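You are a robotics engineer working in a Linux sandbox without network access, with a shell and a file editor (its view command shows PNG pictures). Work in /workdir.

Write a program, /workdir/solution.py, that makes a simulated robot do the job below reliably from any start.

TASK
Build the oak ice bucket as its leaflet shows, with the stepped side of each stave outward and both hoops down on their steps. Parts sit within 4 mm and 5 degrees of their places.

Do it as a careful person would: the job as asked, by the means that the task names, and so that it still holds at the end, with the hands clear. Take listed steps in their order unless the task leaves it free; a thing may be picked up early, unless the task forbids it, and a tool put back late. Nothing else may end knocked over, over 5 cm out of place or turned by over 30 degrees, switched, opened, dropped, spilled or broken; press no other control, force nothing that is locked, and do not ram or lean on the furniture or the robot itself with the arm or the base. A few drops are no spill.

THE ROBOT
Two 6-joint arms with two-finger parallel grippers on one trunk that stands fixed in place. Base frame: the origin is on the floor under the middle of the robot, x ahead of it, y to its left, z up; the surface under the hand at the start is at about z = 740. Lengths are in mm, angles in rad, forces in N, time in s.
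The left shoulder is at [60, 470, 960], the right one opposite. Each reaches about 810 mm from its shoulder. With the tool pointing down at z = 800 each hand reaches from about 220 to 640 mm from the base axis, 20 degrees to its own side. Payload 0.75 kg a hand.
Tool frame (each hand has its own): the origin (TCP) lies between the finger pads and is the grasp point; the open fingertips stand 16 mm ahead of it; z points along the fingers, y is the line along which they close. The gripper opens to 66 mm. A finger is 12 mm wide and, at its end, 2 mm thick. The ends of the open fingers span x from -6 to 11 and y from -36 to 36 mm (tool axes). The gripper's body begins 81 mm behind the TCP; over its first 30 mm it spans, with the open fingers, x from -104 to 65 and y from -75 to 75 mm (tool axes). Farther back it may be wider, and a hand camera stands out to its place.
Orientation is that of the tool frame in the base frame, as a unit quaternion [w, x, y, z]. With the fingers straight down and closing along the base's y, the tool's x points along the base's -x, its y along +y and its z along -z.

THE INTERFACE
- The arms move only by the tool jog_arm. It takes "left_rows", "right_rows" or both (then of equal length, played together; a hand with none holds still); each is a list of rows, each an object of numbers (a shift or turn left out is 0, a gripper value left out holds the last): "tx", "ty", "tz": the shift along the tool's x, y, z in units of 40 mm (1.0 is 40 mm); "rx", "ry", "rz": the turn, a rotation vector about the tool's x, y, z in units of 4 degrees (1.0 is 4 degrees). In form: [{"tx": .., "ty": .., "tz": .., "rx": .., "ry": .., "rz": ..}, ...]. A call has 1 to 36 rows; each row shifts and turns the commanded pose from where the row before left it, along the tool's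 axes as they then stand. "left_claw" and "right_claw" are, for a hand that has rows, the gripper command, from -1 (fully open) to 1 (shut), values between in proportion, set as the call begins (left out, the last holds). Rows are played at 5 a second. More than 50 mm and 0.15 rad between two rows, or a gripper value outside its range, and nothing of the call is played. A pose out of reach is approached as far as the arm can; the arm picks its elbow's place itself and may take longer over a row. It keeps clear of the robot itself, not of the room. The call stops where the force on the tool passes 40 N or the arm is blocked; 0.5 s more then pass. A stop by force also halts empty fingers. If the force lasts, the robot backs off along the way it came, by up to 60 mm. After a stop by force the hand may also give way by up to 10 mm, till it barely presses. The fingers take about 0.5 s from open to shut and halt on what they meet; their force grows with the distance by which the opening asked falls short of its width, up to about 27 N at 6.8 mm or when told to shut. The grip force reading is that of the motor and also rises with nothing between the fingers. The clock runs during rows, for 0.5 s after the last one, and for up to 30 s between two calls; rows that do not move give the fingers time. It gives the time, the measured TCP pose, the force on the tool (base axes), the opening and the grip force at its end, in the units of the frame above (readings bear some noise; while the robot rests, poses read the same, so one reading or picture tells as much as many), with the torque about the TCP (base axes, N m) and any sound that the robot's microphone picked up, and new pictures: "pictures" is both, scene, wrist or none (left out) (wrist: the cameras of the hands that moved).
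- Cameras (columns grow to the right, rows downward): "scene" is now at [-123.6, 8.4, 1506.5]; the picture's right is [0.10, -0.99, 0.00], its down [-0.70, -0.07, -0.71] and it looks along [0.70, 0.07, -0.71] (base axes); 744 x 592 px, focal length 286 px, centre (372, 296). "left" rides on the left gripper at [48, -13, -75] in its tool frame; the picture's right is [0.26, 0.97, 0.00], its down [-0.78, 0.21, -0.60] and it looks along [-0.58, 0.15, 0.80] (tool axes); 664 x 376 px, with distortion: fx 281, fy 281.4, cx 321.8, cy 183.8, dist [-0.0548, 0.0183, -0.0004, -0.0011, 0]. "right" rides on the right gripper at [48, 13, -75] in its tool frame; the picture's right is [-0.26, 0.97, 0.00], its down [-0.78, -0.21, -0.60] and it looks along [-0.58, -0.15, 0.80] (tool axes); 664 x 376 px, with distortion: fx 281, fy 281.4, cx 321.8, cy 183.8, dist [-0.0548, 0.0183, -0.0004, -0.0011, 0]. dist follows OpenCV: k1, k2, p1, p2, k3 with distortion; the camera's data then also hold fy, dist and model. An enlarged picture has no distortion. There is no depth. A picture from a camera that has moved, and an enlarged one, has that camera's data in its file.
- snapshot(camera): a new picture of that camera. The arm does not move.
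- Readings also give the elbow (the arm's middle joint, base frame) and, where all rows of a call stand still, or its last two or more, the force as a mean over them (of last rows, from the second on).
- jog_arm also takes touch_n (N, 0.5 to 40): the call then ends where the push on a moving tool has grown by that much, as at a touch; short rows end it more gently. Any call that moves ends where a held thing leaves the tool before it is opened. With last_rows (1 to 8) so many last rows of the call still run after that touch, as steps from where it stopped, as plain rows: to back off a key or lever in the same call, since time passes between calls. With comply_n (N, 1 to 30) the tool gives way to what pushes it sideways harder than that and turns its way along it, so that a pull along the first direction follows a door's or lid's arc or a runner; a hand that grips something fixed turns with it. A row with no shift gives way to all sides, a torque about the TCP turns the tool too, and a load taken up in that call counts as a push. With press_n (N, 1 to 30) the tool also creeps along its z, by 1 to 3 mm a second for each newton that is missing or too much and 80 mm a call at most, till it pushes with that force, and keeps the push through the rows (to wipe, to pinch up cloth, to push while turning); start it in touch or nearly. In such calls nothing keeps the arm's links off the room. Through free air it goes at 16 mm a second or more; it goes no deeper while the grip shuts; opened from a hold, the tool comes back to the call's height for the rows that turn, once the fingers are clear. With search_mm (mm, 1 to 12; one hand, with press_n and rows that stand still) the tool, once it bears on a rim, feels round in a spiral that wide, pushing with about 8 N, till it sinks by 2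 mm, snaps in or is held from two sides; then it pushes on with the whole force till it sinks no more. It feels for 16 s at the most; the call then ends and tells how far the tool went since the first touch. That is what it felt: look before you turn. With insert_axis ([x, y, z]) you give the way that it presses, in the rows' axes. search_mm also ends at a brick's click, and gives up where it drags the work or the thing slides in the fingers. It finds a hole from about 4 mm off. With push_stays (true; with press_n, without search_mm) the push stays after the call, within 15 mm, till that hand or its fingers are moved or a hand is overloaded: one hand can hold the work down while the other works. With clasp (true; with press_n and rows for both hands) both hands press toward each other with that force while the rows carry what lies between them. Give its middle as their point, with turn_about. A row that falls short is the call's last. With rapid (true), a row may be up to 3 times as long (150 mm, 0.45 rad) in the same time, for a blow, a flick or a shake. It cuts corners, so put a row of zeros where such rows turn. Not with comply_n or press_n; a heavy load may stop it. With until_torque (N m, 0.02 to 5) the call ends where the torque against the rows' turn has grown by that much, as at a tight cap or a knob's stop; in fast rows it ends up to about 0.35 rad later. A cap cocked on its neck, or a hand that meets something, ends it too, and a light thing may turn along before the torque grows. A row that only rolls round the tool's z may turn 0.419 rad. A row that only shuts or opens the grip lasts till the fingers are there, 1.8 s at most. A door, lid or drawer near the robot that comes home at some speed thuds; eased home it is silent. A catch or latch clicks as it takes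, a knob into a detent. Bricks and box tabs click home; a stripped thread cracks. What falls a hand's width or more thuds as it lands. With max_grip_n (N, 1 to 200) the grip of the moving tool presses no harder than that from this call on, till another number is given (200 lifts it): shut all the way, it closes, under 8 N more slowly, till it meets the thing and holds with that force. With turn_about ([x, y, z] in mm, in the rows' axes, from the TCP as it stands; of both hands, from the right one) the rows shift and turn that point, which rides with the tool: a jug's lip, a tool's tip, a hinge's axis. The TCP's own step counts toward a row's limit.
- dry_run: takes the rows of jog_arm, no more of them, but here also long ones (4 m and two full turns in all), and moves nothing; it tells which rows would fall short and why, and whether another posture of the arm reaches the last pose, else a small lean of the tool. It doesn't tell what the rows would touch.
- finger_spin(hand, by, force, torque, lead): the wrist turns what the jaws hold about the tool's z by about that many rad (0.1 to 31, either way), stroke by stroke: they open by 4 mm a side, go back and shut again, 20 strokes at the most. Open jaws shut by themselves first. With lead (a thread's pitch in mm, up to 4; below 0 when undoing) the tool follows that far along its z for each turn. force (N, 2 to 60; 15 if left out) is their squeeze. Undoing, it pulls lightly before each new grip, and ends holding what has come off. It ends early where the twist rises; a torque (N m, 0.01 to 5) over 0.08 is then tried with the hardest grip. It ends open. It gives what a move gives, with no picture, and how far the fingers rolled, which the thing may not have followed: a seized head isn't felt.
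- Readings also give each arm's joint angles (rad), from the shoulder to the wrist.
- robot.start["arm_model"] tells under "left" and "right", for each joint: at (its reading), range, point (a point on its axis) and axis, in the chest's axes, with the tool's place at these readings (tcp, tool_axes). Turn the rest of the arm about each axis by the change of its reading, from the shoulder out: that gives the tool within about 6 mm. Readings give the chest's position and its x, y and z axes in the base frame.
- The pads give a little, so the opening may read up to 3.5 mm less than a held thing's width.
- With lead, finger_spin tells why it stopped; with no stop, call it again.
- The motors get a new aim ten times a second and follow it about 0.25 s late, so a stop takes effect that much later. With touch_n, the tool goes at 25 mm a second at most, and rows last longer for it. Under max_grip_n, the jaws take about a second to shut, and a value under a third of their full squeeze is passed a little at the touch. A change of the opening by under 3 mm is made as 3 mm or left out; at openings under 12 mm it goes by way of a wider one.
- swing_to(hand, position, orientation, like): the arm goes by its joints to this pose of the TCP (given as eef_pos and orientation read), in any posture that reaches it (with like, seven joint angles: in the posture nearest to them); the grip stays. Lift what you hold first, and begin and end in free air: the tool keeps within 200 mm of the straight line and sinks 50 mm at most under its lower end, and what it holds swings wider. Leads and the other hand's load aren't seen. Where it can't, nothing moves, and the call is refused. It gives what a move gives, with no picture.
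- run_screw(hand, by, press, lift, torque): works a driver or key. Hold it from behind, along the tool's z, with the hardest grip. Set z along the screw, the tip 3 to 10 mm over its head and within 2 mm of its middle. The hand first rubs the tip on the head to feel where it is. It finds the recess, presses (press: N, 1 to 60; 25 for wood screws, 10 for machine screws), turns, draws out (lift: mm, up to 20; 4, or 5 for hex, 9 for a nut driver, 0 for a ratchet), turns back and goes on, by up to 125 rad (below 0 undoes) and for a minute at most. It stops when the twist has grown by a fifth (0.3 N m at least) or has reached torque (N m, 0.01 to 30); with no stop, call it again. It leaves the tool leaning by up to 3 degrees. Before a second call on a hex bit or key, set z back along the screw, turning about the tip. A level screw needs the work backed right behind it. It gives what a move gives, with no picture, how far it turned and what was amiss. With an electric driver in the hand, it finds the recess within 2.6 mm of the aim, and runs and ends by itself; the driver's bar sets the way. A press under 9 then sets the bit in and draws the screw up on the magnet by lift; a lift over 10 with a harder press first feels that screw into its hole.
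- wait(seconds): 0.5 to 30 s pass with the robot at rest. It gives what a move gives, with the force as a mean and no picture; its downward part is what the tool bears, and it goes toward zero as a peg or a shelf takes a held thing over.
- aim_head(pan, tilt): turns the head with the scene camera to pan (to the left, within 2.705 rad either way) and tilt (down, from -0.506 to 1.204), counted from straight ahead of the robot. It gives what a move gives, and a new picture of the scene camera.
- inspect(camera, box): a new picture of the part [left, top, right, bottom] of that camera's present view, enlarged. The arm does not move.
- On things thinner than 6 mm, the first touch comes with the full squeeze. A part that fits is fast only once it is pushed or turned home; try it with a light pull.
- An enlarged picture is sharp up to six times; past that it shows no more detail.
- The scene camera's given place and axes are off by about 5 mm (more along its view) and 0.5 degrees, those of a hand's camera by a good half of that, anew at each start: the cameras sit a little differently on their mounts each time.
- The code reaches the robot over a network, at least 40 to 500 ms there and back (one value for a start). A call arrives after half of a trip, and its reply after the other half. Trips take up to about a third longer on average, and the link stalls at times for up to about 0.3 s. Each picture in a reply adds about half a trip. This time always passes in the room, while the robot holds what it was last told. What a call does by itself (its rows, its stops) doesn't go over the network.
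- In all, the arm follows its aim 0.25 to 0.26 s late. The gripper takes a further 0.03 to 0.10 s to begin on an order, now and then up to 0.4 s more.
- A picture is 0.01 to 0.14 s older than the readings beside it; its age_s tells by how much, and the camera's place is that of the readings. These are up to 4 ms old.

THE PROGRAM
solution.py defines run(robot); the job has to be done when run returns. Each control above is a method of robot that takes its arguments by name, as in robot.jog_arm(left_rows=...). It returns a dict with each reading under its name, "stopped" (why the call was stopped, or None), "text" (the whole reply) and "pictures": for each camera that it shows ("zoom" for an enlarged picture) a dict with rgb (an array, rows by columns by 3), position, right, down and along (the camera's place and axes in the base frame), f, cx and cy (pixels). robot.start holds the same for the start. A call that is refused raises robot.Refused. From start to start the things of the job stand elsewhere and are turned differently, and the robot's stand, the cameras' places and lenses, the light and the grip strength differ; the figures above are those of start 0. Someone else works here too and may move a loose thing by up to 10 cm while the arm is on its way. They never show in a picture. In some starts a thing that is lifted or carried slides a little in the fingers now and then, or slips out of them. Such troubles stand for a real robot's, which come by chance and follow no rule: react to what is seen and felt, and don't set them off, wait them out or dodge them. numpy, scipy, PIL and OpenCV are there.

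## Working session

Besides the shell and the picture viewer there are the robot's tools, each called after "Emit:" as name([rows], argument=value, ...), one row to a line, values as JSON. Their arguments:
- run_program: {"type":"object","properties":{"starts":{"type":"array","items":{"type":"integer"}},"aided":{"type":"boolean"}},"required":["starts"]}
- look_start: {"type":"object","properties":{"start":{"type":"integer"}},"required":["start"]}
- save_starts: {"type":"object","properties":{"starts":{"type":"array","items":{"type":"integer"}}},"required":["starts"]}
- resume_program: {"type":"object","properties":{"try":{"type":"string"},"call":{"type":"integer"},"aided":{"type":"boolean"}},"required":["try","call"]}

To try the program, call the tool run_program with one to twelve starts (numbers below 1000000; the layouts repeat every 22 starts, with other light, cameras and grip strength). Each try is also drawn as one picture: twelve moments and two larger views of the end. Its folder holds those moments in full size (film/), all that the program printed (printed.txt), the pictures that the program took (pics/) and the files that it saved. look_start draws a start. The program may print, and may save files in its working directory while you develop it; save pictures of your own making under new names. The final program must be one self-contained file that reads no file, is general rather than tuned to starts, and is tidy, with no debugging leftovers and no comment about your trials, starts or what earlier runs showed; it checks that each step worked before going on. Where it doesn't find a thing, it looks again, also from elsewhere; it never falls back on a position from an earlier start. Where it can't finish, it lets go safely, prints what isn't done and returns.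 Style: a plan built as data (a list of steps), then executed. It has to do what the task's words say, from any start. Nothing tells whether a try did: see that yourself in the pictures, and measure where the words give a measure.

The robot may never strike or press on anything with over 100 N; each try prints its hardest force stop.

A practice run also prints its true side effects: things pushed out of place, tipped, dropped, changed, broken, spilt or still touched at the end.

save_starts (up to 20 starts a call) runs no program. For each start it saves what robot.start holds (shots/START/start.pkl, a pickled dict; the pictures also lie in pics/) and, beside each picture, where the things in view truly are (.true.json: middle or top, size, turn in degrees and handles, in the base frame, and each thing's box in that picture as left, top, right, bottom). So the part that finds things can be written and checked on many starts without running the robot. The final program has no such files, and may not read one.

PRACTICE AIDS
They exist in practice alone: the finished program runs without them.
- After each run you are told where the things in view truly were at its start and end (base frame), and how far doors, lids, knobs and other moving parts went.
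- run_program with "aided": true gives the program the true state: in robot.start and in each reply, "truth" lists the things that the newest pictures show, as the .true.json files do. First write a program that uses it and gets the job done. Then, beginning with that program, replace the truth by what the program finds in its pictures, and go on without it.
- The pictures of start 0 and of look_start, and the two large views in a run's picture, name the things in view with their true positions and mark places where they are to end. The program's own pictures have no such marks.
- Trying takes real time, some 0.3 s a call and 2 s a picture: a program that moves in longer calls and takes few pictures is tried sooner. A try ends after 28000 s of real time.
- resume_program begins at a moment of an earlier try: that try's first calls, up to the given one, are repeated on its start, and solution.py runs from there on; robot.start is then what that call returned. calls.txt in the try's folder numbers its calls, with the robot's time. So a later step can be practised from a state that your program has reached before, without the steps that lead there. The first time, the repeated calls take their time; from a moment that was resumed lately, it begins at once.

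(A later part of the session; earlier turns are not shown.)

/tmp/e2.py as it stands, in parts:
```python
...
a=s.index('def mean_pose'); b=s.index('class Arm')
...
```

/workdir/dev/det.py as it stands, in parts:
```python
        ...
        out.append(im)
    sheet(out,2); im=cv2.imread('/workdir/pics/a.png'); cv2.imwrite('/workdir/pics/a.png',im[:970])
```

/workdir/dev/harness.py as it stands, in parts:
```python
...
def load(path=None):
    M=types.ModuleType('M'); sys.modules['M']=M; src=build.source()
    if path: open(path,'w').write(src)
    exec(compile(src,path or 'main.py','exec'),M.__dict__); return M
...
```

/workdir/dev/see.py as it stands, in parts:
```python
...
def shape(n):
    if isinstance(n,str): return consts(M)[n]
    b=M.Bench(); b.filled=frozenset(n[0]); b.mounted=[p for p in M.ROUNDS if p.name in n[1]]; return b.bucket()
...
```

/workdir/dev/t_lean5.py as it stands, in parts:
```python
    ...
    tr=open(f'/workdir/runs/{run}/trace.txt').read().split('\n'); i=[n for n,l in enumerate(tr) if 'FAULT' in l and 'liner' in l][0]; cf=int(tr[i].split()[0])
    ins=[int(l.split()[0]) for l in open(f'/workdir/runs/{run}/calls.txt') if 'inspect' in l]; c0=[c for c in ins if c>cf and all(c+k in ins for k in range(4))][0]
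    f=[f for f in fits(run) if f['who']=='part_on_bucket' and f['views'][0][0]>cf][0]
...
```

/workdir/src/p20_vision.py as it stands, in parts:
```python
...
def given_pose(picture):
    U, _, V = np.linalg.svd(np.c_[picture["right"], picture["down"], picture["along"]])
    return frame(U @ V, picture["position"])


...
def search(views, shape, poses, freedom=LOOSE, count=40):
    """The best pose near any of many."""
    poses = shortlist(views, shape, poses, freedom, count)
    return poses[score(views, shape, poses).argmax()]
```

Emit:
run_program(starts=[48,49,50,51,52,53,54,55,56,57,58,59])

```text
start 48: the program ran to its end; ended at 1858 s after 1136 calls; force stops 0; side effects: none; picture: runs/025_start48/film.png
truly, at the start (base frame, mm): bucket bottom middle [484.0, -72.0, 753.0], turned -77.0 degrees; oak stave middle [382.0, 248.0, 812.0], turned -90.0 degrees; oak stave middle [385.0, 196.0, 812.0], turned -90.0 degrees; oak stave middle [461.0, 253.0, 771.0], turned -90.0 degrees; oak stave middle [458.0, 32.0, 752.0], turned -69.0 degrees; oak stave middle [537.0, 332.0, 747.0], turned -71.0 degrees; oak stave middle [581.0, 10.0, 747.0], turned -132.0 degrees; oak stave middle [457.0, 144.0, 812.0], turned -90.0 degrees; oak stave middle [571.0, 202.0, 765.0], turned -84.0 degrees; oak stave middle [533.0, 248.0, 812.0], turned -90.0 degrees; oak stave middle [343.0, 356.0, 746.0], turned -156.0 degrees; oak stave middle [364.0, 176.0, 797.0], turned 92.0 degrees; oak stave middle [562.0, 53.0, 757.0], turned -51.0 degrees; black hoop middle [523.0, -275.0, 757.0], turned -86.0 degrees; brass hoop middle [364.0, -448.0, 757.0], turned 13.0 degrees; steel liner middle [541.0, -440.0, 802.0], turned -86.0 degrees
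truly, at the end (base frame, mm): bucket bottom middle [382.0, -82.0, 753.0], turned -81.0 degrees; oak stave middle [432.0, -41.0, 814.0], turned 129.0 degrees; oak stave middle [392.0, -146.0, 814.0], turned 8.0 degrees; oak stave middle [359.0, -142.0, 814.0], turned -22.0 degrees; oak stave middle [446.0, -72.0, 814.0], turned 99.0 degrees; oak stave middle [318.0, -92.0, 814.0], turned -81.0 degrees; oak stave middle [341.0, -32.0, 814.0], turned -141.0 degrees; oak stave middle [405.0, -22.0, 814.0], turned 159.0 degrees; oak stave middle [321.0, -59.0, 814.0], turned -111.0 degrees; oak stave middle [372.0, -18.0, 814.0], turned -171.0 degrees; oak stave middle [332.0, -123.0, 814.0], turned -51.0 degrees; oak stave middle [423.0, -132.0, 814.0], turned 40.0 degrees; oak stave middle [442.0, -105.0, 814.0], turned 70.0 degrees; black hoop middle [382.0, -82.0, 793.0], turned 78.0 degrees; brass hoop middle [382.0, -82.0, 853.0], turned 166.0 degrees; bucket lid middle [381.0, -83.0, 888.0], turned -30.0 degrees
stave 3: the fingers did not get hold of a stave
stave 4: what the left hand held has slipped out
The ice bucket is built.

start 49: the program ran to its end; ended at 1728 s after 1155 calls; force stops 0; side effects: none; picture: runs/025_start49/film.png
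truly, at the start (base frame, mm): bucket bottom middle [564.0, 45.0, 753.0], turned -111.0 degrees; oak stave middle [432.0, 348.0, 812.0], turned -92.0 degrees; oak stave middle [514.0, 328.0, 772.0], turned -78.0 degrees; oak stave middle [426.0, 187.0, 771.0], turned 89.0 degrees; oak stave middle [599.0, 385.0, 757.0], turned 84.0 degrees; oak stave middle [416.0, 432.0, 746.0], turned -134.0 degrees; oak stave middle [464.0, 278.0, 774.0], turned 3.0 degrees; oak stave middle [665.0, 296.0, 746.0], turned 34.0 degrees; oak stave middle [322.0, 214.0, 746.0], turned -80.0 degrees; oak stave middle [412.0, 329.0, 765.0], turned -179.0 degrees; oak stave middle [647.0, 428.0, 747.0], turned -77.0 degrees; oak stave middle [357.0, 345.0, 756.0], turned 23.0 degrees; oak stave middle [526.0, 262.0, 768.0], turned -142.0 degrees; black hoop middle [581.0, -155.0, 757.0], turned -90.0 degrees; brass hoop middle [426.0, -314.0, 757.0], turned -90.0 degrees; steel liner middle [588.0, -320.0, 802.0], turned -90.0 degrees
truly, at the end (base frame, mm): bucket bottom middle [373.0, 41.0, 753.0], turned -109.0 degrees; oak stave middle [436.0, 53.0, 814.0], turned 100.0 degrees; oak stave middle [361.0, 104.0, 814.0], turned -169.0 degrees; oak stave middle [434.0, 20.0, 814.0], turned 71.0 degrees; oak stave middle [312.0, 62.0, 814.0], turned -109.0 degrees; oak stave middle [324.0, -2.0, 814.0], turned -49.0 degrees; oak stave middle [394.0, 102.0, 814.0], turned 161.0 degrees; oak stave middle [310.0, 28.0, 814.0], turned -79.0 degrees; oak stave middle [386.0, -23.0, 814.0], turned 11.0 degrees; oak stave middle [331.0, 90.0, 814.0], turned -139.0 degrees; oak stave middle [422.0, 83.0, 814.0], turned 131.0 degrees; oak stave middle [352.0, -20.0, 814.0], turned -18.0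 degrees; oak stave middle [416.0, -8.0, 814.0], turned 41.0 degrees; black hoop middle [373.0, 41.0, 793.0], turned -76.0 degrees; brass hoop middle [373.0, 41.0, 853.0], turned 25.0 degrees; steel liner middle [374.0, 40.0, 820.0], turned 22.0 degrees
The ice bucket is built.

start 50: the program ran to its end; ended at 1979 s after 1124 calls; force stops 0; side effects: none; picture: runs/025_start50/film.png
truly, at the start (base frame, mm): bucket bottom middle [552.0, 23.0, 753.0], turned 114.0 degrees; oak stave middle [401.0, 285.0, 761.0], turned 51.0 degrees; oak stave middle [467.0, 449.0, 746.0], turned 178.0 degrees; oak stave middle [500.0, 294.0, 768.0], turned 137.0 degrees; oak stave middle [334.0, 428.0, 746.0], turned -126.0 degrees; oak stave middle [310.0, 245.0, 746.0], turned -70.0 degrees; oak stave middle [500.0, 400.0, 758.0], turned 149.0 degrees; oak stave middle [508.0, 244.0, 812.0], turned -90.0 degrees; oak stave middle [561.0, 360.0, 804.0], turned 76.0 degrees; oak stave middle [585.0, 348.0, 812.0], turned -90.0 degrees; oak stave middle [623.0, 243.0, 761.0], turned 121.0 degrees; oak stave middle [355.0, 210.0, 753.0], turned -140.0 degrees; oak stave middle [652.0, 101.0, 746.0], turned 18.0 degrees; black hoop middle [587.0, -190.0, 757.0], turned -90.0 degrees; brass hoop middle [433.0, -350.0, 757.0], turned -90.0 degrees; steel liner middle [595.0, -355.0, 802.0], turned -90.0 degrees
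truly, at the end (base frame, mm): bucket bottom middle [391.0, 25.0, 753.0], turned 117.0 degrees; oak stave middle [456.0, 22.0, 814.0], turned 87.0 degrees; oak stave middle [333.0, -4.0, 814.0], turned -63.0 degrees; oak stave middle [421.0, -33.0, 814.0], turned 27.0 degrees; oak stave middle [388.0, -39.0, 814.0], turned -3.0 degrees; oak stave middle [356.0, -29.0, 814.0], turned -33.0 degrees; oak stave middle [337.0, 60.0, 814.0], turned -123.0 degrees; oak stave middle [395.0, 89.0, 814.0], turned 177.0 degrees; oak stave middle [449.0, 55.0, 814.0], turned 117.0 degrees; oak stave middle [426.0, 79.0, 814.0], turned 147.0 degrees; oak stave middle [327.0, 29.0, 814.0], turned -93.0 degrees; oak stave middle [445.0, -10.0, 814.0], turned 57.0 degrees; oak stave middle [362.0, 82.0, 814.0], turned -153.0 degrees; black hoop middle [391.0, 24.0, 793.0], turned -96.0 degrees; brass hoop middle [391.0, 25.0, 853.0], turned 25.0 degrees; bucket lid middle [392.0, 25.0, 888.0], turned 41.0 degrees
stave 3: a stave is not where it was seen
brass hoop: the brass hoop is not where it was seen
The ice bucket is built.

start 51: the program ran to its end; ended at 1810 s after 1212 calls; force stops 0; side effects: none; picture: runs/025_start51/film.png
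truly, at the start (base frame, mm): bucket bottom middle [520.0, 15.0, 753.0], turned -87.0 degrees; oak stave middle [402.0, 374.0, 762.0], turned 80.0 degrees; oak stave middle [433.0, 296.0, 812.0], turned -90.0 degrees; oak stave middle [443.0, 134.0, 747.0], turned -100.0 degrees; oak stave middle [322.0, 290.0, 746.0], turned -91.0 degrees; oak stave middle [507.0, 349.0, 812.0], turned -90.0 degrees; oak stave middle [556.0, 150.0, 751.0], turned 10.0 degrees; oak stave middle [520.0, 295.0, 771.0], turned -126.0 degrees; oak stave middle [611.0, 267.0, 768.0], turned -63.0 degrees; oak stave middle [542.0, 444.0, 747.0], turned 26.0 degrees; oak stave middle [583.0, 296.0, 812.0], turned -90.0 degrees; oak stave middle [458.0, 351.0, 764.0], turned 174.0 degrees; oak stave middle [674.0, 153.0, 751.0], turned -103.0 degrees; black hoop middle [589.0, -189.0, 757.0], turned -93.0 degrees; brass hoop middle [426.0, -341.0, 757.0], turned -93.0 degrees; steel liner middle [578.0, -370.0, 802.0], turned -4.0 degrees
truly, at the end (base frame, mm): bucket bottom middle [391.0, 19.0, 753.0], turned -83.0 degrees; oak stave middle [399.0, -45.0, 814.0], turned 7.0 degrees; oak stave middle [455.0, 27.0, 814.0], turned 97.0 degrees; oak stave middle [430.0, -32.0, 814.0], turned 37.0 degrees; oak stave middle [327.0, 12.0, 814.0], turned -83.0 degrees; oak stave middle [443.0, 58.0, 814.0], turned 127.0 degrees; oak stave middle [451.0, -6.0, 814.0], turned 67.0 degrees; oak stave middle [340.0, -20.0, 814.0], turned -53.0 degrees; oak stave middle [366.0, -40.0, 814.0], turned -24.0 degrees; oak stave middle [353.0, 71.0, 814.0], turned -144.0 degrees; oak stave middle [417.0, 79.0, 814.0], turned 157.0 degrees; oak stave middle [384.0, 83.0, 814.0], turned -174.0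 degrees; oak stave middle [332.0, 45.0, 814.0], turned -114.0 degrees; black hoop middle [391.0, 19.0, 793.0], turned -104.0 degrees; brass hoop middle [391.0, 19.0, 853.0], turned 56.0 degrees; bucket lid middle [390.0, 20.0, 888.0], turned 89.0 degrees
stave 5: the fingers did not get hold of a stave
stave 5: the fingers did not get hold of a stave
stave 10: the stave did not go into its place
The ice bucket is built.

start 52: the program ran to its end; ended at 1607 s after 1042 calls; force stops 0; side effects: none; picture: runs/025_start52/film.png
truly, at the start (base frame, mm): bucket bottom middle [414.0, -19.0, 753.0], turned -94.0 degrees; oak stave middle [426.0, 274.0, 766.0], turned 158.0 degrees; oak stave middle [281.0, 260.0, 746.0], turned -57.0 degrees; oak stave middle [383.0, 194.0, 812.0], turned -90.0 degrees; oak stave middle [422.0, 82.0, 747.0], turned 90.0 degrees; oak stave middle [522.0, 400.0, 747.0], turned 1.0 degrees; oak stave middle [274.0, 184.0, 746.0], turned -76.0 degrees; oak stave middle [462.0, 186.0, 771.0], turned -102.0 degrees; oak stave middle [570.0, 322.0, 765.0], turned -54.0 degrees; oak stave middle [570.0, 231.0, 774.0], turned -136.0 degrees; oak stave middle [464.0, 143.0, 768.0], turned 85.0 degrees; oak stave middle [533.0, 194.0, 812.0], turned -90.0 degrees; oak stave middle [548.0, 58.0, 747.0], turned 105.0 degrees; black hoop middle [551.0, -209.0, 757.0], turned -2.0 degrees; brass hoop middle [386.0, -395.0, 757.0], turned -90.0 degrees; steel liner middle [548.0, -400.0, 802.0], turned -90.0 degrees
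truly, at the end (base frame, mm): bucket bottom middle [415.0, -19.0, 753.0], turned -95.0 degrees; oak stave middle [350.0, -14.0, 814.0], turned -95.0 degrees; oak stave middle [378.0, -72.0, 814.0], turned -35.0 degrees; oak stave middle [452.0, 35.0, 814.0], turned 145.0 degrees; oak stave middle [387.0, 40.0, 814.0], turned -154.0 degrees; oak stave middle [357.0, -47.0, 814.0], turned -65.0 degrees; oak stave middle [409.0, -83.0, 814.0], turned -3.0 degrees; oak stave middle [443.0, -77.0, 814.0], turned 26.0 degrees; oak stave middle [468.0, -55.0, 814.0], turned 55.0 degrees; oak stave middle [479.0, -23.0, 814.0], turned 86.0 degrees; oak stave middle [362.0, 18.0, 814.0], turned -124.0 degrees; oak stave middle [420.0, 46.0, 814.0], turned 176.0 degrees; oak stave middle [473.0, 9.0, 814.0], turned 116.0 degrees; black hoop middle [415.0, -19.0, 793.0], turned 8.0 degrees; brass hoop middle [415.0, -18.0, 853.0], turned -7.0 degrees; bucket lid middle [414.0, -18.0, 888.0], turned -169.0 degrees
stave 12: the stave has slid in the fingers
stave 12: the stave has slid in the fingers
The ice bucket is built.

start 53: the program ran to its end; ended at 1654 s after 1049 calls; force stops 0; side effects: none; picture: runs/025_start53/film.png
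truly, at the start (base frame, mm): bucket bottom middle [408.0, 8.0, 753.0], turned 99.0 degrees; oak stave middle [573.0, 365.0, 765.0], turned -74.0 degrees; oak stave middle [454.0, 263.0, 781.0], turned -104.0 degrees; oak stave middle [467.0, 187.0, 771.0], turned -90.0 degrees; oak stave middle [378.0, 271.0, 769.0], turned 56.0 degrees; oak stave middle [620.0, 288.0, 751.0], turned -99.0 degrees; oak stave middle [420.0, 365.0, 753.0], turned -178.0 degrees; oak stave middle [481.0, 457.0, 747.0], turned -20.0 degrees; oak stave middle [339.0, 157.0, 749.0], turned 13.0 degrees; oak stave middle [517.0, 233.0, 808.0], turned 83.0 degrees; oak stave middle [295.0, 272.0, 751.0], turned 78.0 degrees; oak stave middle [535.0, 244.0, 812.0], turned -90.0 degrees; oak stave middle [580.0, 164.0, 750.0], turned -28.0 degrees; black hoop middle [520.0, -183.0, 757.0], turned -88.0 degrees; brass hoop middle [371.0, -349.0, 757.0], turned -88.0 degrees; steel liner middle [533.0, -348.0, 802.0], turned -88.0 degrees
truly, at the end (base frame, mm): bucket bottom middle [408.0, 8.0, 753.0], turned 99.0 degrees; oak stave middle [357.0, -32.0, 814.0], turned -51.0 degrees; oak stave middle [384.0, -52.0, 814.0], turned -21.0 degrees; oak stave middle [448.0, -42.0, 814.0], turned 40.0 degrees; oak stave middle [418.0, -56.0, 814.0], turned 9.0 degrees; oak stave middle [398.0, 72.0, 814.0], turned -171.0 degrees; oak stave middle [367.0, 58.0, 814.0], turned -141.0 degrees; oak stave middle [431.0, 68.0, 814.0], turned 158.0 degrees; oak stave middle [468.0, -15.0, 814.0], turned 69.0 degrees; oak stave middle [472.0, 18.0, 814.0], turned 99.0 degrees; oak stave middle [344.0, -2.0, 814.0], turned -81.0 degrees; oak stave middle [458.0, 49.0, 814.0], turned 129.0 degrees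; oak stave middle [348.0, 31.0, 814.0], turned -111.0 degrees; black hoop middle [407.0, 8.0, 793.0], turned -39.0 degrees; brass hoop middle [408.0, 8.0, 853.0], turned 4.0 degrees; bucket lid middle [408.0, 9.0, 888.0], turned 115.0 degrees
The ice bucket is built.

start 54: the program ran to its end; ended at 2210 s after 1119 calls; force stops 0; side effects: none; picture: runs/025_start54/film.png
truly, at the start (base frame, mm): bucket bottom middle [551.0, 31.0, 753.0], turned -80.0 degrees; oak stave middle [465.0, 427.0, 752.0], turned -31.0 degrees; oak stave middle [479.0, 295.0, 812.0], turned -88.0 degrees; oak stave middle [580.0, 208.0, 780.0], turned -84.0 degrees; oak stave middle [484.0, 191.0, 812.0], turned -87.0 degrees; oak stave middle [557.0, 246.0, 768.0], turned 101.0 degrees; oak stave middle [552.0, 487.0, 747.0], turned 25.0 degrees; oak stave middle [556.0, 291.0, 771.0], turned 91.0 degrees; oak stave middle [650.0, 201.0, 768.0], turned 86.0 degrees; oak stave middle [691.0, 114.0, 746.0], turned 37.0 degrees; oak stave middle [433.0, 208.0, 748.0], turned 178.0 degrees; oak stave middle [647.0, 426.0, 747.0], turned -110.0 degrees; oak stave middle [519.0, 181.0, 766.0], turned -162.0 degrees; black hoop middle [629.0, -183.0, 757.0], turned -91.0 degrees; brass hoop middle [471.0, -339.0, 757.0], turned -91.0 degrees; steel liner middle [633.0, -349.0, 802.0], turned -91.0 degrees
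truly, at the end (base frame, mm): bucket bottom middle [435.0, 34.0, 753.0], turned -76.0 degrees; oak stave middle [420.0, 97.0, 814.0], turned -166.0 degrees; oak stave middle [482.0, 79.0, 814.0], turned 134.0 degrees; oak stave middle [480.0, -12.0, 814.0], turned 44.0 degrees; oak stave middle [418.0, -28.0, 814.0], turned -16.0 degrees; oak stave middle [390.0, 80.0, 814.0], turned -136.0 degrees; oak stave middle [389.0, -11.0, 814.0], turned -46.0 degrees; oak stave middle [451.0, -28.0, 814.0], turned 14.0 degrees; oak stave middle [373.0, 18.0, 814.0], turned -75.0 degrees; oak stave middle [498.0, 17.0, 814.0], turned 74.0 degrees; oak stave middle [373.0, 52.0, 814.0], turned -106.0 degrees; oak stave middle [453.0, 96.0, 814.0], turned 164.0 degrees; black hoop middle [436.0, 34.0, 793.0], turned -92.0 degrees; brass hoop middle [436.0, 34.0, 853.0], turned 53.0 degrees; bucket lid middle [436.0, 36.0, 888.0], turned 72.0 degrees; stave board middle [558.0, 272.0, 752.0], turned -87.0 degrees
stave 11: the fingers did not get hold of a stave
stave 12: the fingers did not get hold of a stave
The ice bucket is built.

start 55: the program ran to its end; ended at 2065 s after 1218 calls; force stops 0; side effects: none; picture: runs/025_start55/film.png
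truly, at the start (base frame, mm): bucket bottom middle [414.0, 78.0, 753.0], turned 90.0 degrees; oak stave middle [283.0, 288.0, 747.0], turned 21.0 degrees; oak stave middle [473.0, 265.0, 771.0], turned -110.0 degrees; oak stave middle [329.0, 364.0, 746.0], turned -176.0 degrees; oak stave middle [383.0, 221.0, 768.0], turned -146.0 degrees; oak stave middle [472.0, 434.0, 802.0], turned 8.0 degrees; oak stave middle [460.0, 346.0, 812.0], turned -89.0 degrees; oak stave middle [368.0, 459.0, 754.0], turned 82.0 degrees; oak stave middle [627.0, 178.0, 746.0], turned 57.0 degrees; oak stave middle [534.0, 400.0, 812.0], turned -89.0 degrees; oak stave middle [535.0, 348.0, 812.0], turned -89.0 degrees; oak stave middle [369.0, 525.0, 747.0], turned 11.0 degrees; oak stave middle [499.0, 246.0, 754.0], turned -2.0 degrees; black hoop middle [502.0, -120.0, 757.0], turned -90.0 degrees; brass hoop middle [347.0, -279.0, 757.0], turned -90.0 degrees; steel liner middle [509.0, -285.0, 802.0], turned -90.0 degrees
truly, at the end (base frame, mm): bucket bottom middle [414.0, 78.0, 753.0], turned 90.0 degrees; oak stave middle [358.0, 111.0, 814.0], turned -120.0 degrees; oak stave middle [413.0, 143.0, 814.0], turned 180.0 degrees; oak stave middle [358.0, 46.0, 814.0], turned -60.0 degrees; oak stave middle [446.0, 23.0, 814.0], turned 30.0 degrees; oak stave middle [414.0, 14.0, 814.0], turned 1.0 degrees; oak stave middle [478.0, 78.0, 814.0], turned 90.0 degrees; oak stave middle [381.0, 22.0, 814.0], turned -30.0 degrees; oak stave middle [470.0, 46.0, 814.0], turned 60.0 degrees; oak stave middle [470.0, 111.0, 814.0], turned 121.0 degrees; oak stave middle [446.0, 134.0, 814.0], turned 151.0 degrees; oak stave middle [349.0, 79.0, 814.0], turned -90.0 degrees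; oak stave middle [381.0, 134.0, 814.0], turned -151.0 degrees; black hoop middle [414.0, 78.0, 793.0], turned -14.0 degrees; brass hoop middle [413.0, 79.0, 853.0], turned 72.0 degrees; bucket lid middle [412.0, 78.0, 887.0], turned -91.0 degrees
stave 4: the fingers did not get hold of a stave
stave 10: what the left hand held has slipped out
stave 12: a stave is not where it was seen
stave 12: a stave is not where it was seen
stave 12: a stave is not where it was seen
stave 12: a stave is not where it was seen
The ice bucket is built.

start 56: the program ran to its end; ended at 1535 s after 1011 calls; force stops 0; side effects: none; picture: runs/025_start56/film.png
truly, at the start (base frame, mm): bucket bottom middle [383.0, 40.0, 753.0], turned 118.0 degrees; oak stave middle [374.0, 220.0, 771.0], turned 70.0 degrees; oak stave middle [383.0, 296.0, 812.0], turned -90.0 degrees; oak stave middle [496.0, 379.0, 753.0], turned -175.0 degrees; oak stave middle [356.0, 454.0, 746.0], turned -151.0 degrees; oak stave middle [277.0, 351.0, 746.0], turned -95.0 degrees; oak stave middle [457.0, 296.0, 812.0], turned -90.0 degrees; oak stave middle [491.0, 290.0, 809.0], turned -163.0 degrees; oak stave middle [440.0, 261.0, 809.0], turned -78.0 degrees; oak stave middle [467.0, 359.0, 771.0], turned -87.0 degrees; oak stave middle [531.0, 225.0, 771.0], turned -95.0 degrees; oak stave middle [581.0, 149.0, 747.0], turned 120.0 degrees; oak stave middle [533.0, 188.0, 812.0], turned -89.0 degrees; black hoop middle [537.0, -190.0, 757.0], turned -90.0 degrees; brass hoop middle [355.0, -346.0, 757.0], turned -78.0 degrees; steel liner middle [509.0, -351.0, 802.0], turned 4.0 degrees
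truly, at the end (base frame, mm): bucket bottom middle [383.0, 40.0, 753.0], turned 118.0 degrees; oak stave middle [414.0, -17.0, 814.0], turned 28.0 degrees; oak stave middle [417.0, 95.0, 814.0], turned 147.0 degrees; oak stave middle [326.0, 9.0, 814.0], turned -62.0 degrees; oak stave middle [349.0, -15.0, 814.0], turned -32.0 degrees; oak stave middle [318.0, 42.0, 814.0], turned -92.0 degrees; oak stave middle [353.0, 97.0, 814.0], turned -153.0 degrees; oak stave middle [438.0, 6.0, 814.0], turned 59.0 degrees; oak stave middle [385.0, 105.0, 814.0], turned 178.0 degrees; oak stave middle [381.0, -24.0, 814.0], turned -2.0 degrees; oak stave middle [448.0, 38.0, 814.0], turned 88.0 degrees; oak stave middle [328.0, 74.0, 814.0], turned -122.0 degrees; oak stave middle [440.0, 70.0, 814.0], turned 117.0 degrees; black hoop middle [383.0, 40.0, 793.0], turned -33.0 degrees; brass hoop middle [383.0, 40.0, 853.0], turned 37.0 degrees; steel liner middle [381.0, 40.0, 820.0], turned 105.0 degrees
The ice bucket is built.

start 57: the program ran to its end; ended at 1926 s after 1165 calls; force stops 0; side effects: none; picture: runs/025_start57/film.png
truly, at the start (base frame, mm): bucket bottom middle [416.0, 30.0, 753.0], turned 58.0 degrees; oak stave middle [369.0, 445.0, 756.0], turned -76.0 degrees; oak stave middle [375.0, 239.0, 771.0], turned -50.0 degrees; oak stave middle [546.0, 154.0, 753.0], turned 117.0 degrees; oak stave middle [269.0, 259.0, 746.0], turned -95.0 degrees; oak stave middle [473.0, 270.0, 769.0], turned 136.0 degrees; oak stave middle [376.0, 340.0, 768.0], turned -104.0 degrees; oak stave middle [498.0, 292.0, 754.0], turned 4.0 degrees; oak stave middle [468.0, 208.0, 768.0], turned 104.0 degrees; oak stave middle [558.0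, 428.0, 747.0], turned -100.0 degrees; oak stave middle [535.0, 309.0, 812.0], turned -90.0 degrees; oak stave middle [403.0, 457.0, 746.0], turned -149.0 degrees; oak stave middle [623.0, 117.0, 746.0], turned 53.0 degrees; black hoop middle [553.0, -178.0, 757.0], turned -89.0 degrees; brass hoop middle [358.0, -324.0, 757.0], turned -79.0 degrees; steel liner middle [539.0, -335.0, 802.0], turned -166.0 degrees
truly, at the end (base frame, mm): bucket bottom middle [416.0, 30.0, 753.0], turned 58.0 degrees; oak stave middle [359.0, -1.0, 814.0], turned -62.0 degrees; oak stave middle [451.0, 84.0, 814.0], turned 148.0 degrees; oak stave middle [481.0, 27.0, 814.0], turned 88.0 degrees; oak stave middle [362.0, 64.0, 814.0], turned -122.0 degrees; oak stave middle [414.0, -35.0, 814.0], turned -1.0 degrees; oak stave middle [382.0, -25.0, 814.0], turned -32.0 degrees; oak stave middle [352.0, 33.0, 814.0], turned -92.0 degrees; oak stave middle [447.0, -27.0, 814.0], turned 28.0 degrees; oak stave middle [386.0, 87.0, 814.0], turned -152.0 degrees; oak stave middle [474.0, 59.0, 814.0], turned 117.0 degrees; oak stave middle [419.0, 94.0, 814.0], turned 178.0 degrees; oak stave middle [471.0, -4.0, 814.0], turned 58.0 degrees; black hoop middle [416.0, 30.0, 793.0], turned -54.0 degrees; brass hoop middle [416.0, 30.0, 853.0], turned 49.0 degrees; bucket lid middle [416.0, 30.0, 888.0], turned -168.0 degrees
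stave 2: the other hand did not get hold of the stave
The ice bucket is built.

start 58: the program ran to its end; ended at 2178 s after 1340 calls; force stops 0; side effects: none; picture: runs/025_start58/film.png
truly, at the start (base frame, mm): bucket bottom middle [436.0, -28.0, 753.0], turned 49.0 degrees; oak stave middle [338.0, 371.0, 746.0], turned -180.0 degrees; oak stave middle [464.0, 273.0, 774.0], turned 11.0 degrees; oak stave middle [626.0, 105.0, 750.0], turned 151.0 degrees; oak stave middle [380.0, 217.0, 746.0], turned -179.0 degrees; oak stave middle [509.0, 407.0, 747.0], turned -65.0 degrees; oak stave middle [512.0, 98.0, 752.0], turned -90.0 degrees; oak stave middle [517.0, 313.0, 771.0], turned -90.0 degrees; oak stave middle [623.0, 272.0, 761.0], turned 124.0 degrees; oak stave middle [650.0, 413.0, 747.0], turned -58.0 degrees; oak stave middle [596.0, 369.0, 757.0], turned -85.0 degrees; oak stave middle [390.0, 409.0, 746.0], turned -158.0 degrees; oak stave middle [546.0, 216.0, 755.0], turned 0.0 degrees; black hoop middle [587.0, -240.0, 757.0], turned -90.0 degrees; brass hoop middle [433.0, -400.0, 757.0], turned -90.0 degrees; steel liner middle [579.0, -388.0, 802.0], turned -96.0 degrees
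truly, at the end (base frame, mm): bucket bottom middle [436.0, -28.0, 753.0], turned 49.0 degrees; oak stave middle [457.0, -89.0, 814.0], turned 19.0 degrees; oak stave middle [497.0, -6.0, 814.0], turned 109.0 degrees; oak stave middle [387.0, 14.0, 814.0], turned -130.0 degrees; oak stave middle [448.0, 35.0, 814.0], turned 169.0 degrees; oak stave middle [394.0, -76.0, 814.0], turned -41.0 degrees; oak stave middle [500.0, -40.0, 814.0], turned 79.0 degrees; oak stave middle [479.0, 21.0, 814.0], turned 139.0 degrees; oak stave middle [423.0, -91.0, 814.0], turned -12.0 degrees; oak stave middle [373.0, -16.0, 814.0], turned -101.0 degrees; oak stave middle [375.0, -49.0, 814.0], turned -71.0 degrees; oak stave middle [485.0, -70.0, 814.0], turned 49.0 degrees; oak stave middle [415.0, 33.0, 814.0], turned -160.0 degrees; black hoop middle [436.0, -27.0, 793.0], turned -87.0 degrees; brass hoop middle [436.0, -28.0, 853.0], turned 0.0 degrees; bucket lid middle [435.0, -29.0, 888.0], turned 105.0 degrees
stave 12: no stave is found that can be gripped
stave 12: no stave is found that can be gripped
stave 12: no stave is found that can be gripped
stave 12: a stave is not where it was seen
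stave 12: no stave is found that can be gripped
stave 12: no stave is found that can be gripped
stave 12: a stave is not where it was seen
stave 12: no stave is found that can be gripped
stave 12: no stave is found that can be gripped
stave 12: there is no room to grip a stave
stave 12: a stave is not where it was seen
stave 12: no stave is found that can be gripped
stave 12: the cameras do not show what the left hand should hold
The ice bucket is built.

start 59: the program ran to its end; ended at 1681 s after 1135 calls; force stops 0; side effects: none; picture: runs/025_start59/film.png
truly, at the start (base frame, mm): bucket bottom middle [381.0, 74.0, 753.0], turned 158.0 degrees; oak stave middle [464.0, 345.0, 768.0], turned 87.0 degrees; oak stave middle [382.0, 389.0, 768.0], turned 96.0 degrees; oak stave middle [287.0, 306.0, 747.0], turned 89.0 degrees; oak stave middle [624.0, 285.0, 751.0], turned -91.0 degrees; oak stave middle [582.0, 494.0, 746.0], turned 138.0 degrees; oak stave middle [501.0, 369.0, 754.0], turned 178.0 degrees; oak stave middle [338.0, 430.0, 749.0], turned -41.0 degrees; oak stave middle [428.0, 213.0, 753.0], turned 9.0 degrees; oak stave middle [485.0, 458.0, 754.0], turned -67.0 degrees; oak stave middle [534.0, 348.0, 812.0], turned -90.0 degrees; oak stave middle [432.0, 517.0, 746.0], turned -179.0 degrees; oak stave middle [556.0, 240.0, 771.0], turned -68.0 degrees; black hoop middle [530.0, -140.0, 757.0], turned -89.0 degrees; brass hoop middle [387.0, -309.0, 757.0], turned -90.0 degrees; steel liner middle [542.0, -304.0, 802.0], turned -89.0 degrees
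truly, at the end (base frame, mm): bucket bottom middle [381.0, 74.0, 753.0], turned 157.0 degrees; oak stave middle [357.0, 14.0, 814.0], turned -23.0 degrees; oak stave middle [390.0, 10.0, 814.0], turned 7.0 degrees; oak stave middle [342.0, 125.0, 814.0], turned -144.0 degrees; oak stave middle [321.0, 99.0, 814.0], turned -113.0 degrees; oak stave middle [373.0, 138.0, 814.0], turned -173.0 degrees; oak stave middle [330.0, 35.0, 814.0], turned -53.0 degrees; oak stave middle [317.0, 66.0, 814.0], turned -83.0 degrees; oak stave middle [441.0, 49.0, 814.0], turned 67.0 degrees; oak stave middle [406.0, 133.0, 814.0], turned 157.0 degrees; oak stave middle [445.0, 82.0, 814.0], turned 97.0 degrees; oak stave middle [432.0, 113.0, 814.0], turned 128.0 degrees; oak stave middle [421.0, 22.0, 814.0], turned 38.0 degrees; black hoop middle [381.0, 73.0, 793.0], turned -15.0 degrees; brass hoop middle [381.0, 73.0, 853.0], turned 58.0 degrees; bucket lid middle [382.0, 73.0, 888.0], turned -21.0 degrees
stave 6: the fingers did not get hold of a stave
The ice bucket is built.
```

```bash
cd /workdir; cmp solution.py dev/built_025.py && echo same; ls runs/025_start54 runs/025_start54/film; python -c "
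from PIL import Image
import glob
for f in sorted(glob.glob('runs/025_start54/film/*'))[-3:]+['runs/025_start54/film.png']: print(f,Image.open(f).size)"; ls -la --time-style=full-iso runs/025_start*/film.png | awk '{print $7,$9}'
```

```text
same
runs/025_start54:
calls.txt
film
film.png
pics
printed.txt
solution.py

runs/025_start54/film:
00_0s.png
01_54s.png
02_107s.png
03_191s.png
04_305s.png
05_496s.png
06_807s.png
07_1000s.png
08_1231s.png
09_1514s.png
10_1862s.png
11_2210s.png
runs/025_start54/film/09_1514s.png (640, 400)
runs/025_start54/film/10_1862s.png (640, 400)
runs/025_start54/film/11_2210s.png (640, 400)
runs/025_start54/film.png (1280, 1000)
00:00:00.000000000 runs/025_start48/film.png
00:00:00.000000000 runs/025_start49/film.png
00:00:00.000000000 runs/025_start50/film.png
00:00:00.000000000 runs/025_start51/film.png
00:00:00.000000000 runs/025_start52/film.png
00:00:00.000000000 runs/025_start53/film.png
00:00:00.000000000 runs/025_start54/film.png
00:00:00.000000000 runs/025_start55/film.png
00:00:00.000000000 runs/025_start56/film.png
00:00:00.000000000 runs/025_start57/film.png
00:00:00.000000000 runs/025_start58/film.png
00:00:00.000000000 runs/025_start59/film.png
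```

View /workdir/runs/025_start54/film.png

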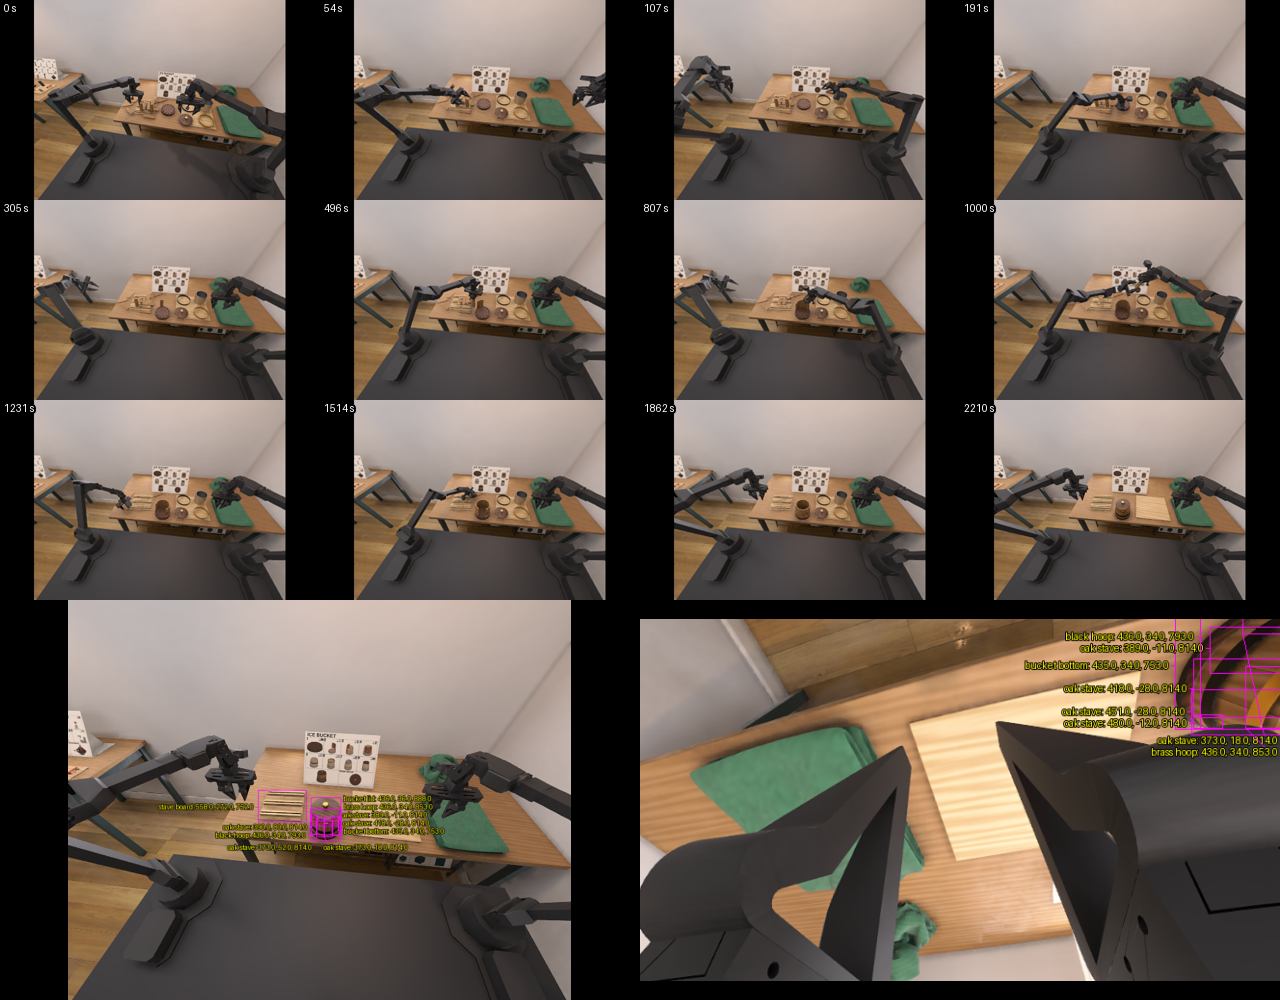

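```bash
cd /workdir; ls runs/025_start54/pics | tail -4; tail -3 runs/025_start54/calls.txt | cut -c1-200; cat > dev/ends.py <<'EOF'
"""montage: for each run, the head's picture of the stave count under the hoops, and of the last look at the lid"""
import sys,glob,re,cv2,numpy as np
rows=[]
for run in sys.argv[1:]:
    calls=[l for l in open(f'/workdir/runs/{run}/calls.txt') if 'inspect' in l]
    n=[int(l.split()[0]) for l in calls]; cam=[re.search(r'scene|left|right',l).group() for l in calls]
    trip=[i for i in range(len(n)-2) if cam[i:i+3]==['right','scene','left'] and n[i+2]==n[i]+2]
    tiles=[]
    for i in (trip[-3]+1,trip[-3]+2,trip[-1]+1):
        f=glob.glob(f'/workdir/runs/{run}/pics/{n[i]:03d}_*.png')[0]; im=cv2.imread(f); h,w=im.shape[:2]
        s=min(h,w); im=cv2.resize(im[(h-s)//2:(h+s)//2,(w-s)//2:(w+s)//2],(300,300),interpolation=cv2.INTER_AREA)
        cv2.putText(im,f'{run[9:]} {n[i]}',(4,16),0,.55,(0,255,255),2); tiles.append(im)
    rows.append(np.hstack(tiles))
C=2 if len(rows)>3 else 1
while len(rows)%C: rows.append(rows[0]*0)
cv2.imwrite('/workdir/pics/a.png',np.vstack([np.hstack(rows[i:i+C]) for i in range(0,len(rows),C)]))
EOF
python dev/ends.py 025_start54 025_start49 025_start56
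```

```text
997_zoom.json
997_zoom.png
998_zoom.json
998_zoom.png
1117 2204.8 s swing_to
1118 2208.4 s jog_arm
1119 2209.5 s swing_toTraceback (most recent call last):
  File "/workdir/dev/ends.py", line 6, in <module>
    n=[int(l.split()[0]) for l in calls]; cam=[re.search(r'scene|left|right',l).group() for l in calls]
                                               ^^^^^^^^^^^^^^^^^^^^^^^^^^^^^^^^^^^^^^
AttributeError: 'NoneType' object has no attribute 'group'
```

View /workdir/pics/a.png

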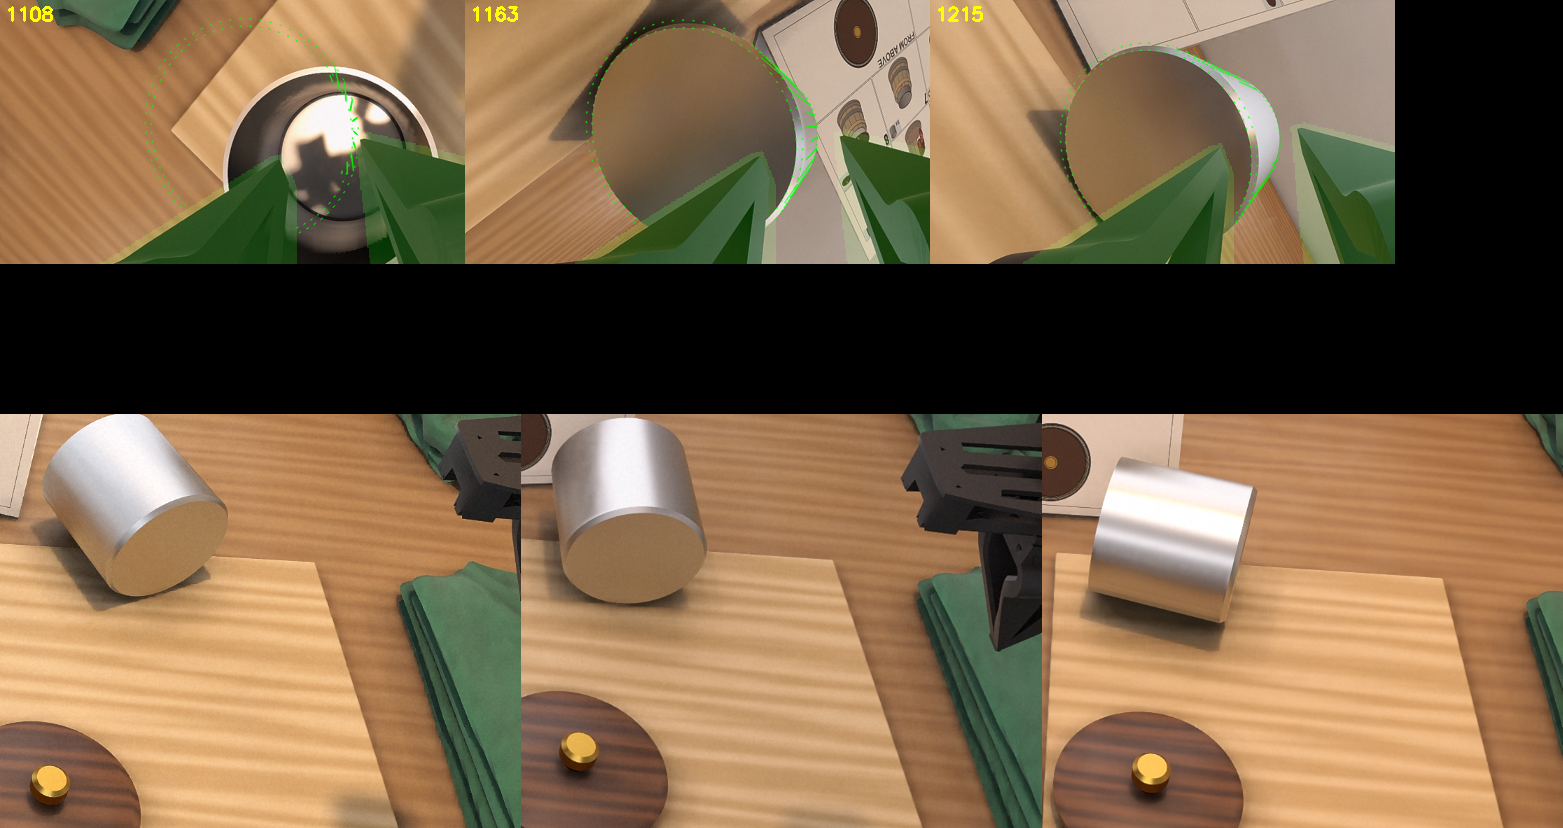

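```bash
cd /workdir; cat runs/025_start54/pics/998_zoom.json | head -c 600; echo; cat > dev/ends.py <<'EOF'
"""montage: for each run, the pictures of the stave count under the hoops, and of the last look at the lid"""
import sys,glob,json,cv2,numpy as np
rows=[]
for run in sys.argv[1:]:
    files={int(f.split('/')[-1].split('_')[0]):f for f in glob.glob(f'/workdir/runs/{run}/pics/*_zoom.json')}
    n=sorted(files); P={k:json.load(open(files[k]))['position'] for k in n}
    head=lambda k:P[k][2]>1400 and P[k][0]<0
    trip=[k for k in n if k+1 in P and k+2 in P and head(k+1) and not head(k) and not head(k+2) and P[k][1]<P[k+2][1] and all('inspect' not in l for l in open(f'/workdir/runs/{run}/calls.txt') if int(l.split()[0]) in (k-1,k+3))]
    sel=[]
    for k in trip[::-1]:
        if not sel or sel[-1]-k>8: sel.append(k)
    # views_of_bucket calls are followed by clear_hands or the like; the last is the lid's
    tiles=[]
    far=[k for k in trip if True]
    want=[trip[-1]+1]
    import os
    back=int(os.environ.get('B',0))
    for k in ([sel[back]+1,sel[back]+2] if back else [])+want:
        im=cv2.imread(files[k][:-4]+'png'); h,w=im.shape[:2]
        s=min(h,w); im=cv2.resize(im[(h-s)//2:(h+s)//2,(w-s)//2:(w+s)//2],(300,300),interpolation=cv2.INTER_AREA)
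        cv2.putText(im,f'{run[9:]} {k}',(4,16),0,.55,(0,255,255),2); tiles.append(im)
    rows.append(np.hstack(tiles)); print(run,sel[:8])
C=2 if len(rows)>3 else 1
while len(rows)%C: rows.append(rows[0]*0)
cv2.imwrite('/workdir/pics/a.png',np.vstack([np.hstack(rows[i:i+C]) for i in range(0,len(rows),C)]))
EOF
B=2 python dev/ends.py 025_start54 025_start49 025_start56
```

```text
{"position": [-124.2, 8.2, 1505.3], "right": [0.0981, -0.9952, 0.0], "down": [-0.7139, -0.0704, -0.6967], "along": [0.6933, 0.0684, -0.7174], "f": 1679.1, "cx": -76.5, "cy": 364.8, "age_s": 0.033}
025_start54 [1180, 1162, 1152, 1130, 1118, 1080, 1030, 1008]
025_start49 [1214, 1202, 1192, 1182, 1154, 1142, 1132, 1122]
025_start56 [1065, 1053, 1042, 1015, 998, 944, 901, 881]
```

```bash
cd /workdir; cat > dev/mont.py <<'EOF'
import sys,glob,cv2,numpy as np,os
S=int(os.environ.get('S',300)); C=int(os.environ.get('C',4)); tiles=[]
for a in sys.argv[1:]:
    if 'start' in a: run=a; continue
    im=cv2.imread(glob.glob(f'/workdir/runs/{run}/pics/{int(a):03d}_*.png')[0]); h,w=im.shape[:2]
    if os.environ.get('SQ','1')=='1': s=min(h,w); im=cv2.resize(im[(h-s)//2:(h+s)//2,(w-s)//2:(w+s)//2],(S,S),interpolation=cv2.INTER_AREA)
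    else: im=cv2.resize(im,(S,int(S*h/w)),interpolation=cv2.INTER_AREA); im=np.vstack([im,np.zeros((int(S*.8)-im.shape[0],S,3),np.uint8)])
    cv2.putText(im,f'{run[9:]} {a}',(4,16),0,.55,(0,255,255),2); tiles.append(im)
while len(tiles)%C: tiles.append(tiles[0]*0)
cv2.imwrite('/workdir/pics/a.png',np.vstack([np.hstack(tiles[i:i+C]) for i in range(0,len(tiles),C)]))
EOF
python dev/mont.py 025_start54 1081 1082 1131 1181 025_start49 1183 1215 025_start56 1016 1066
```

```text
(no output)
```

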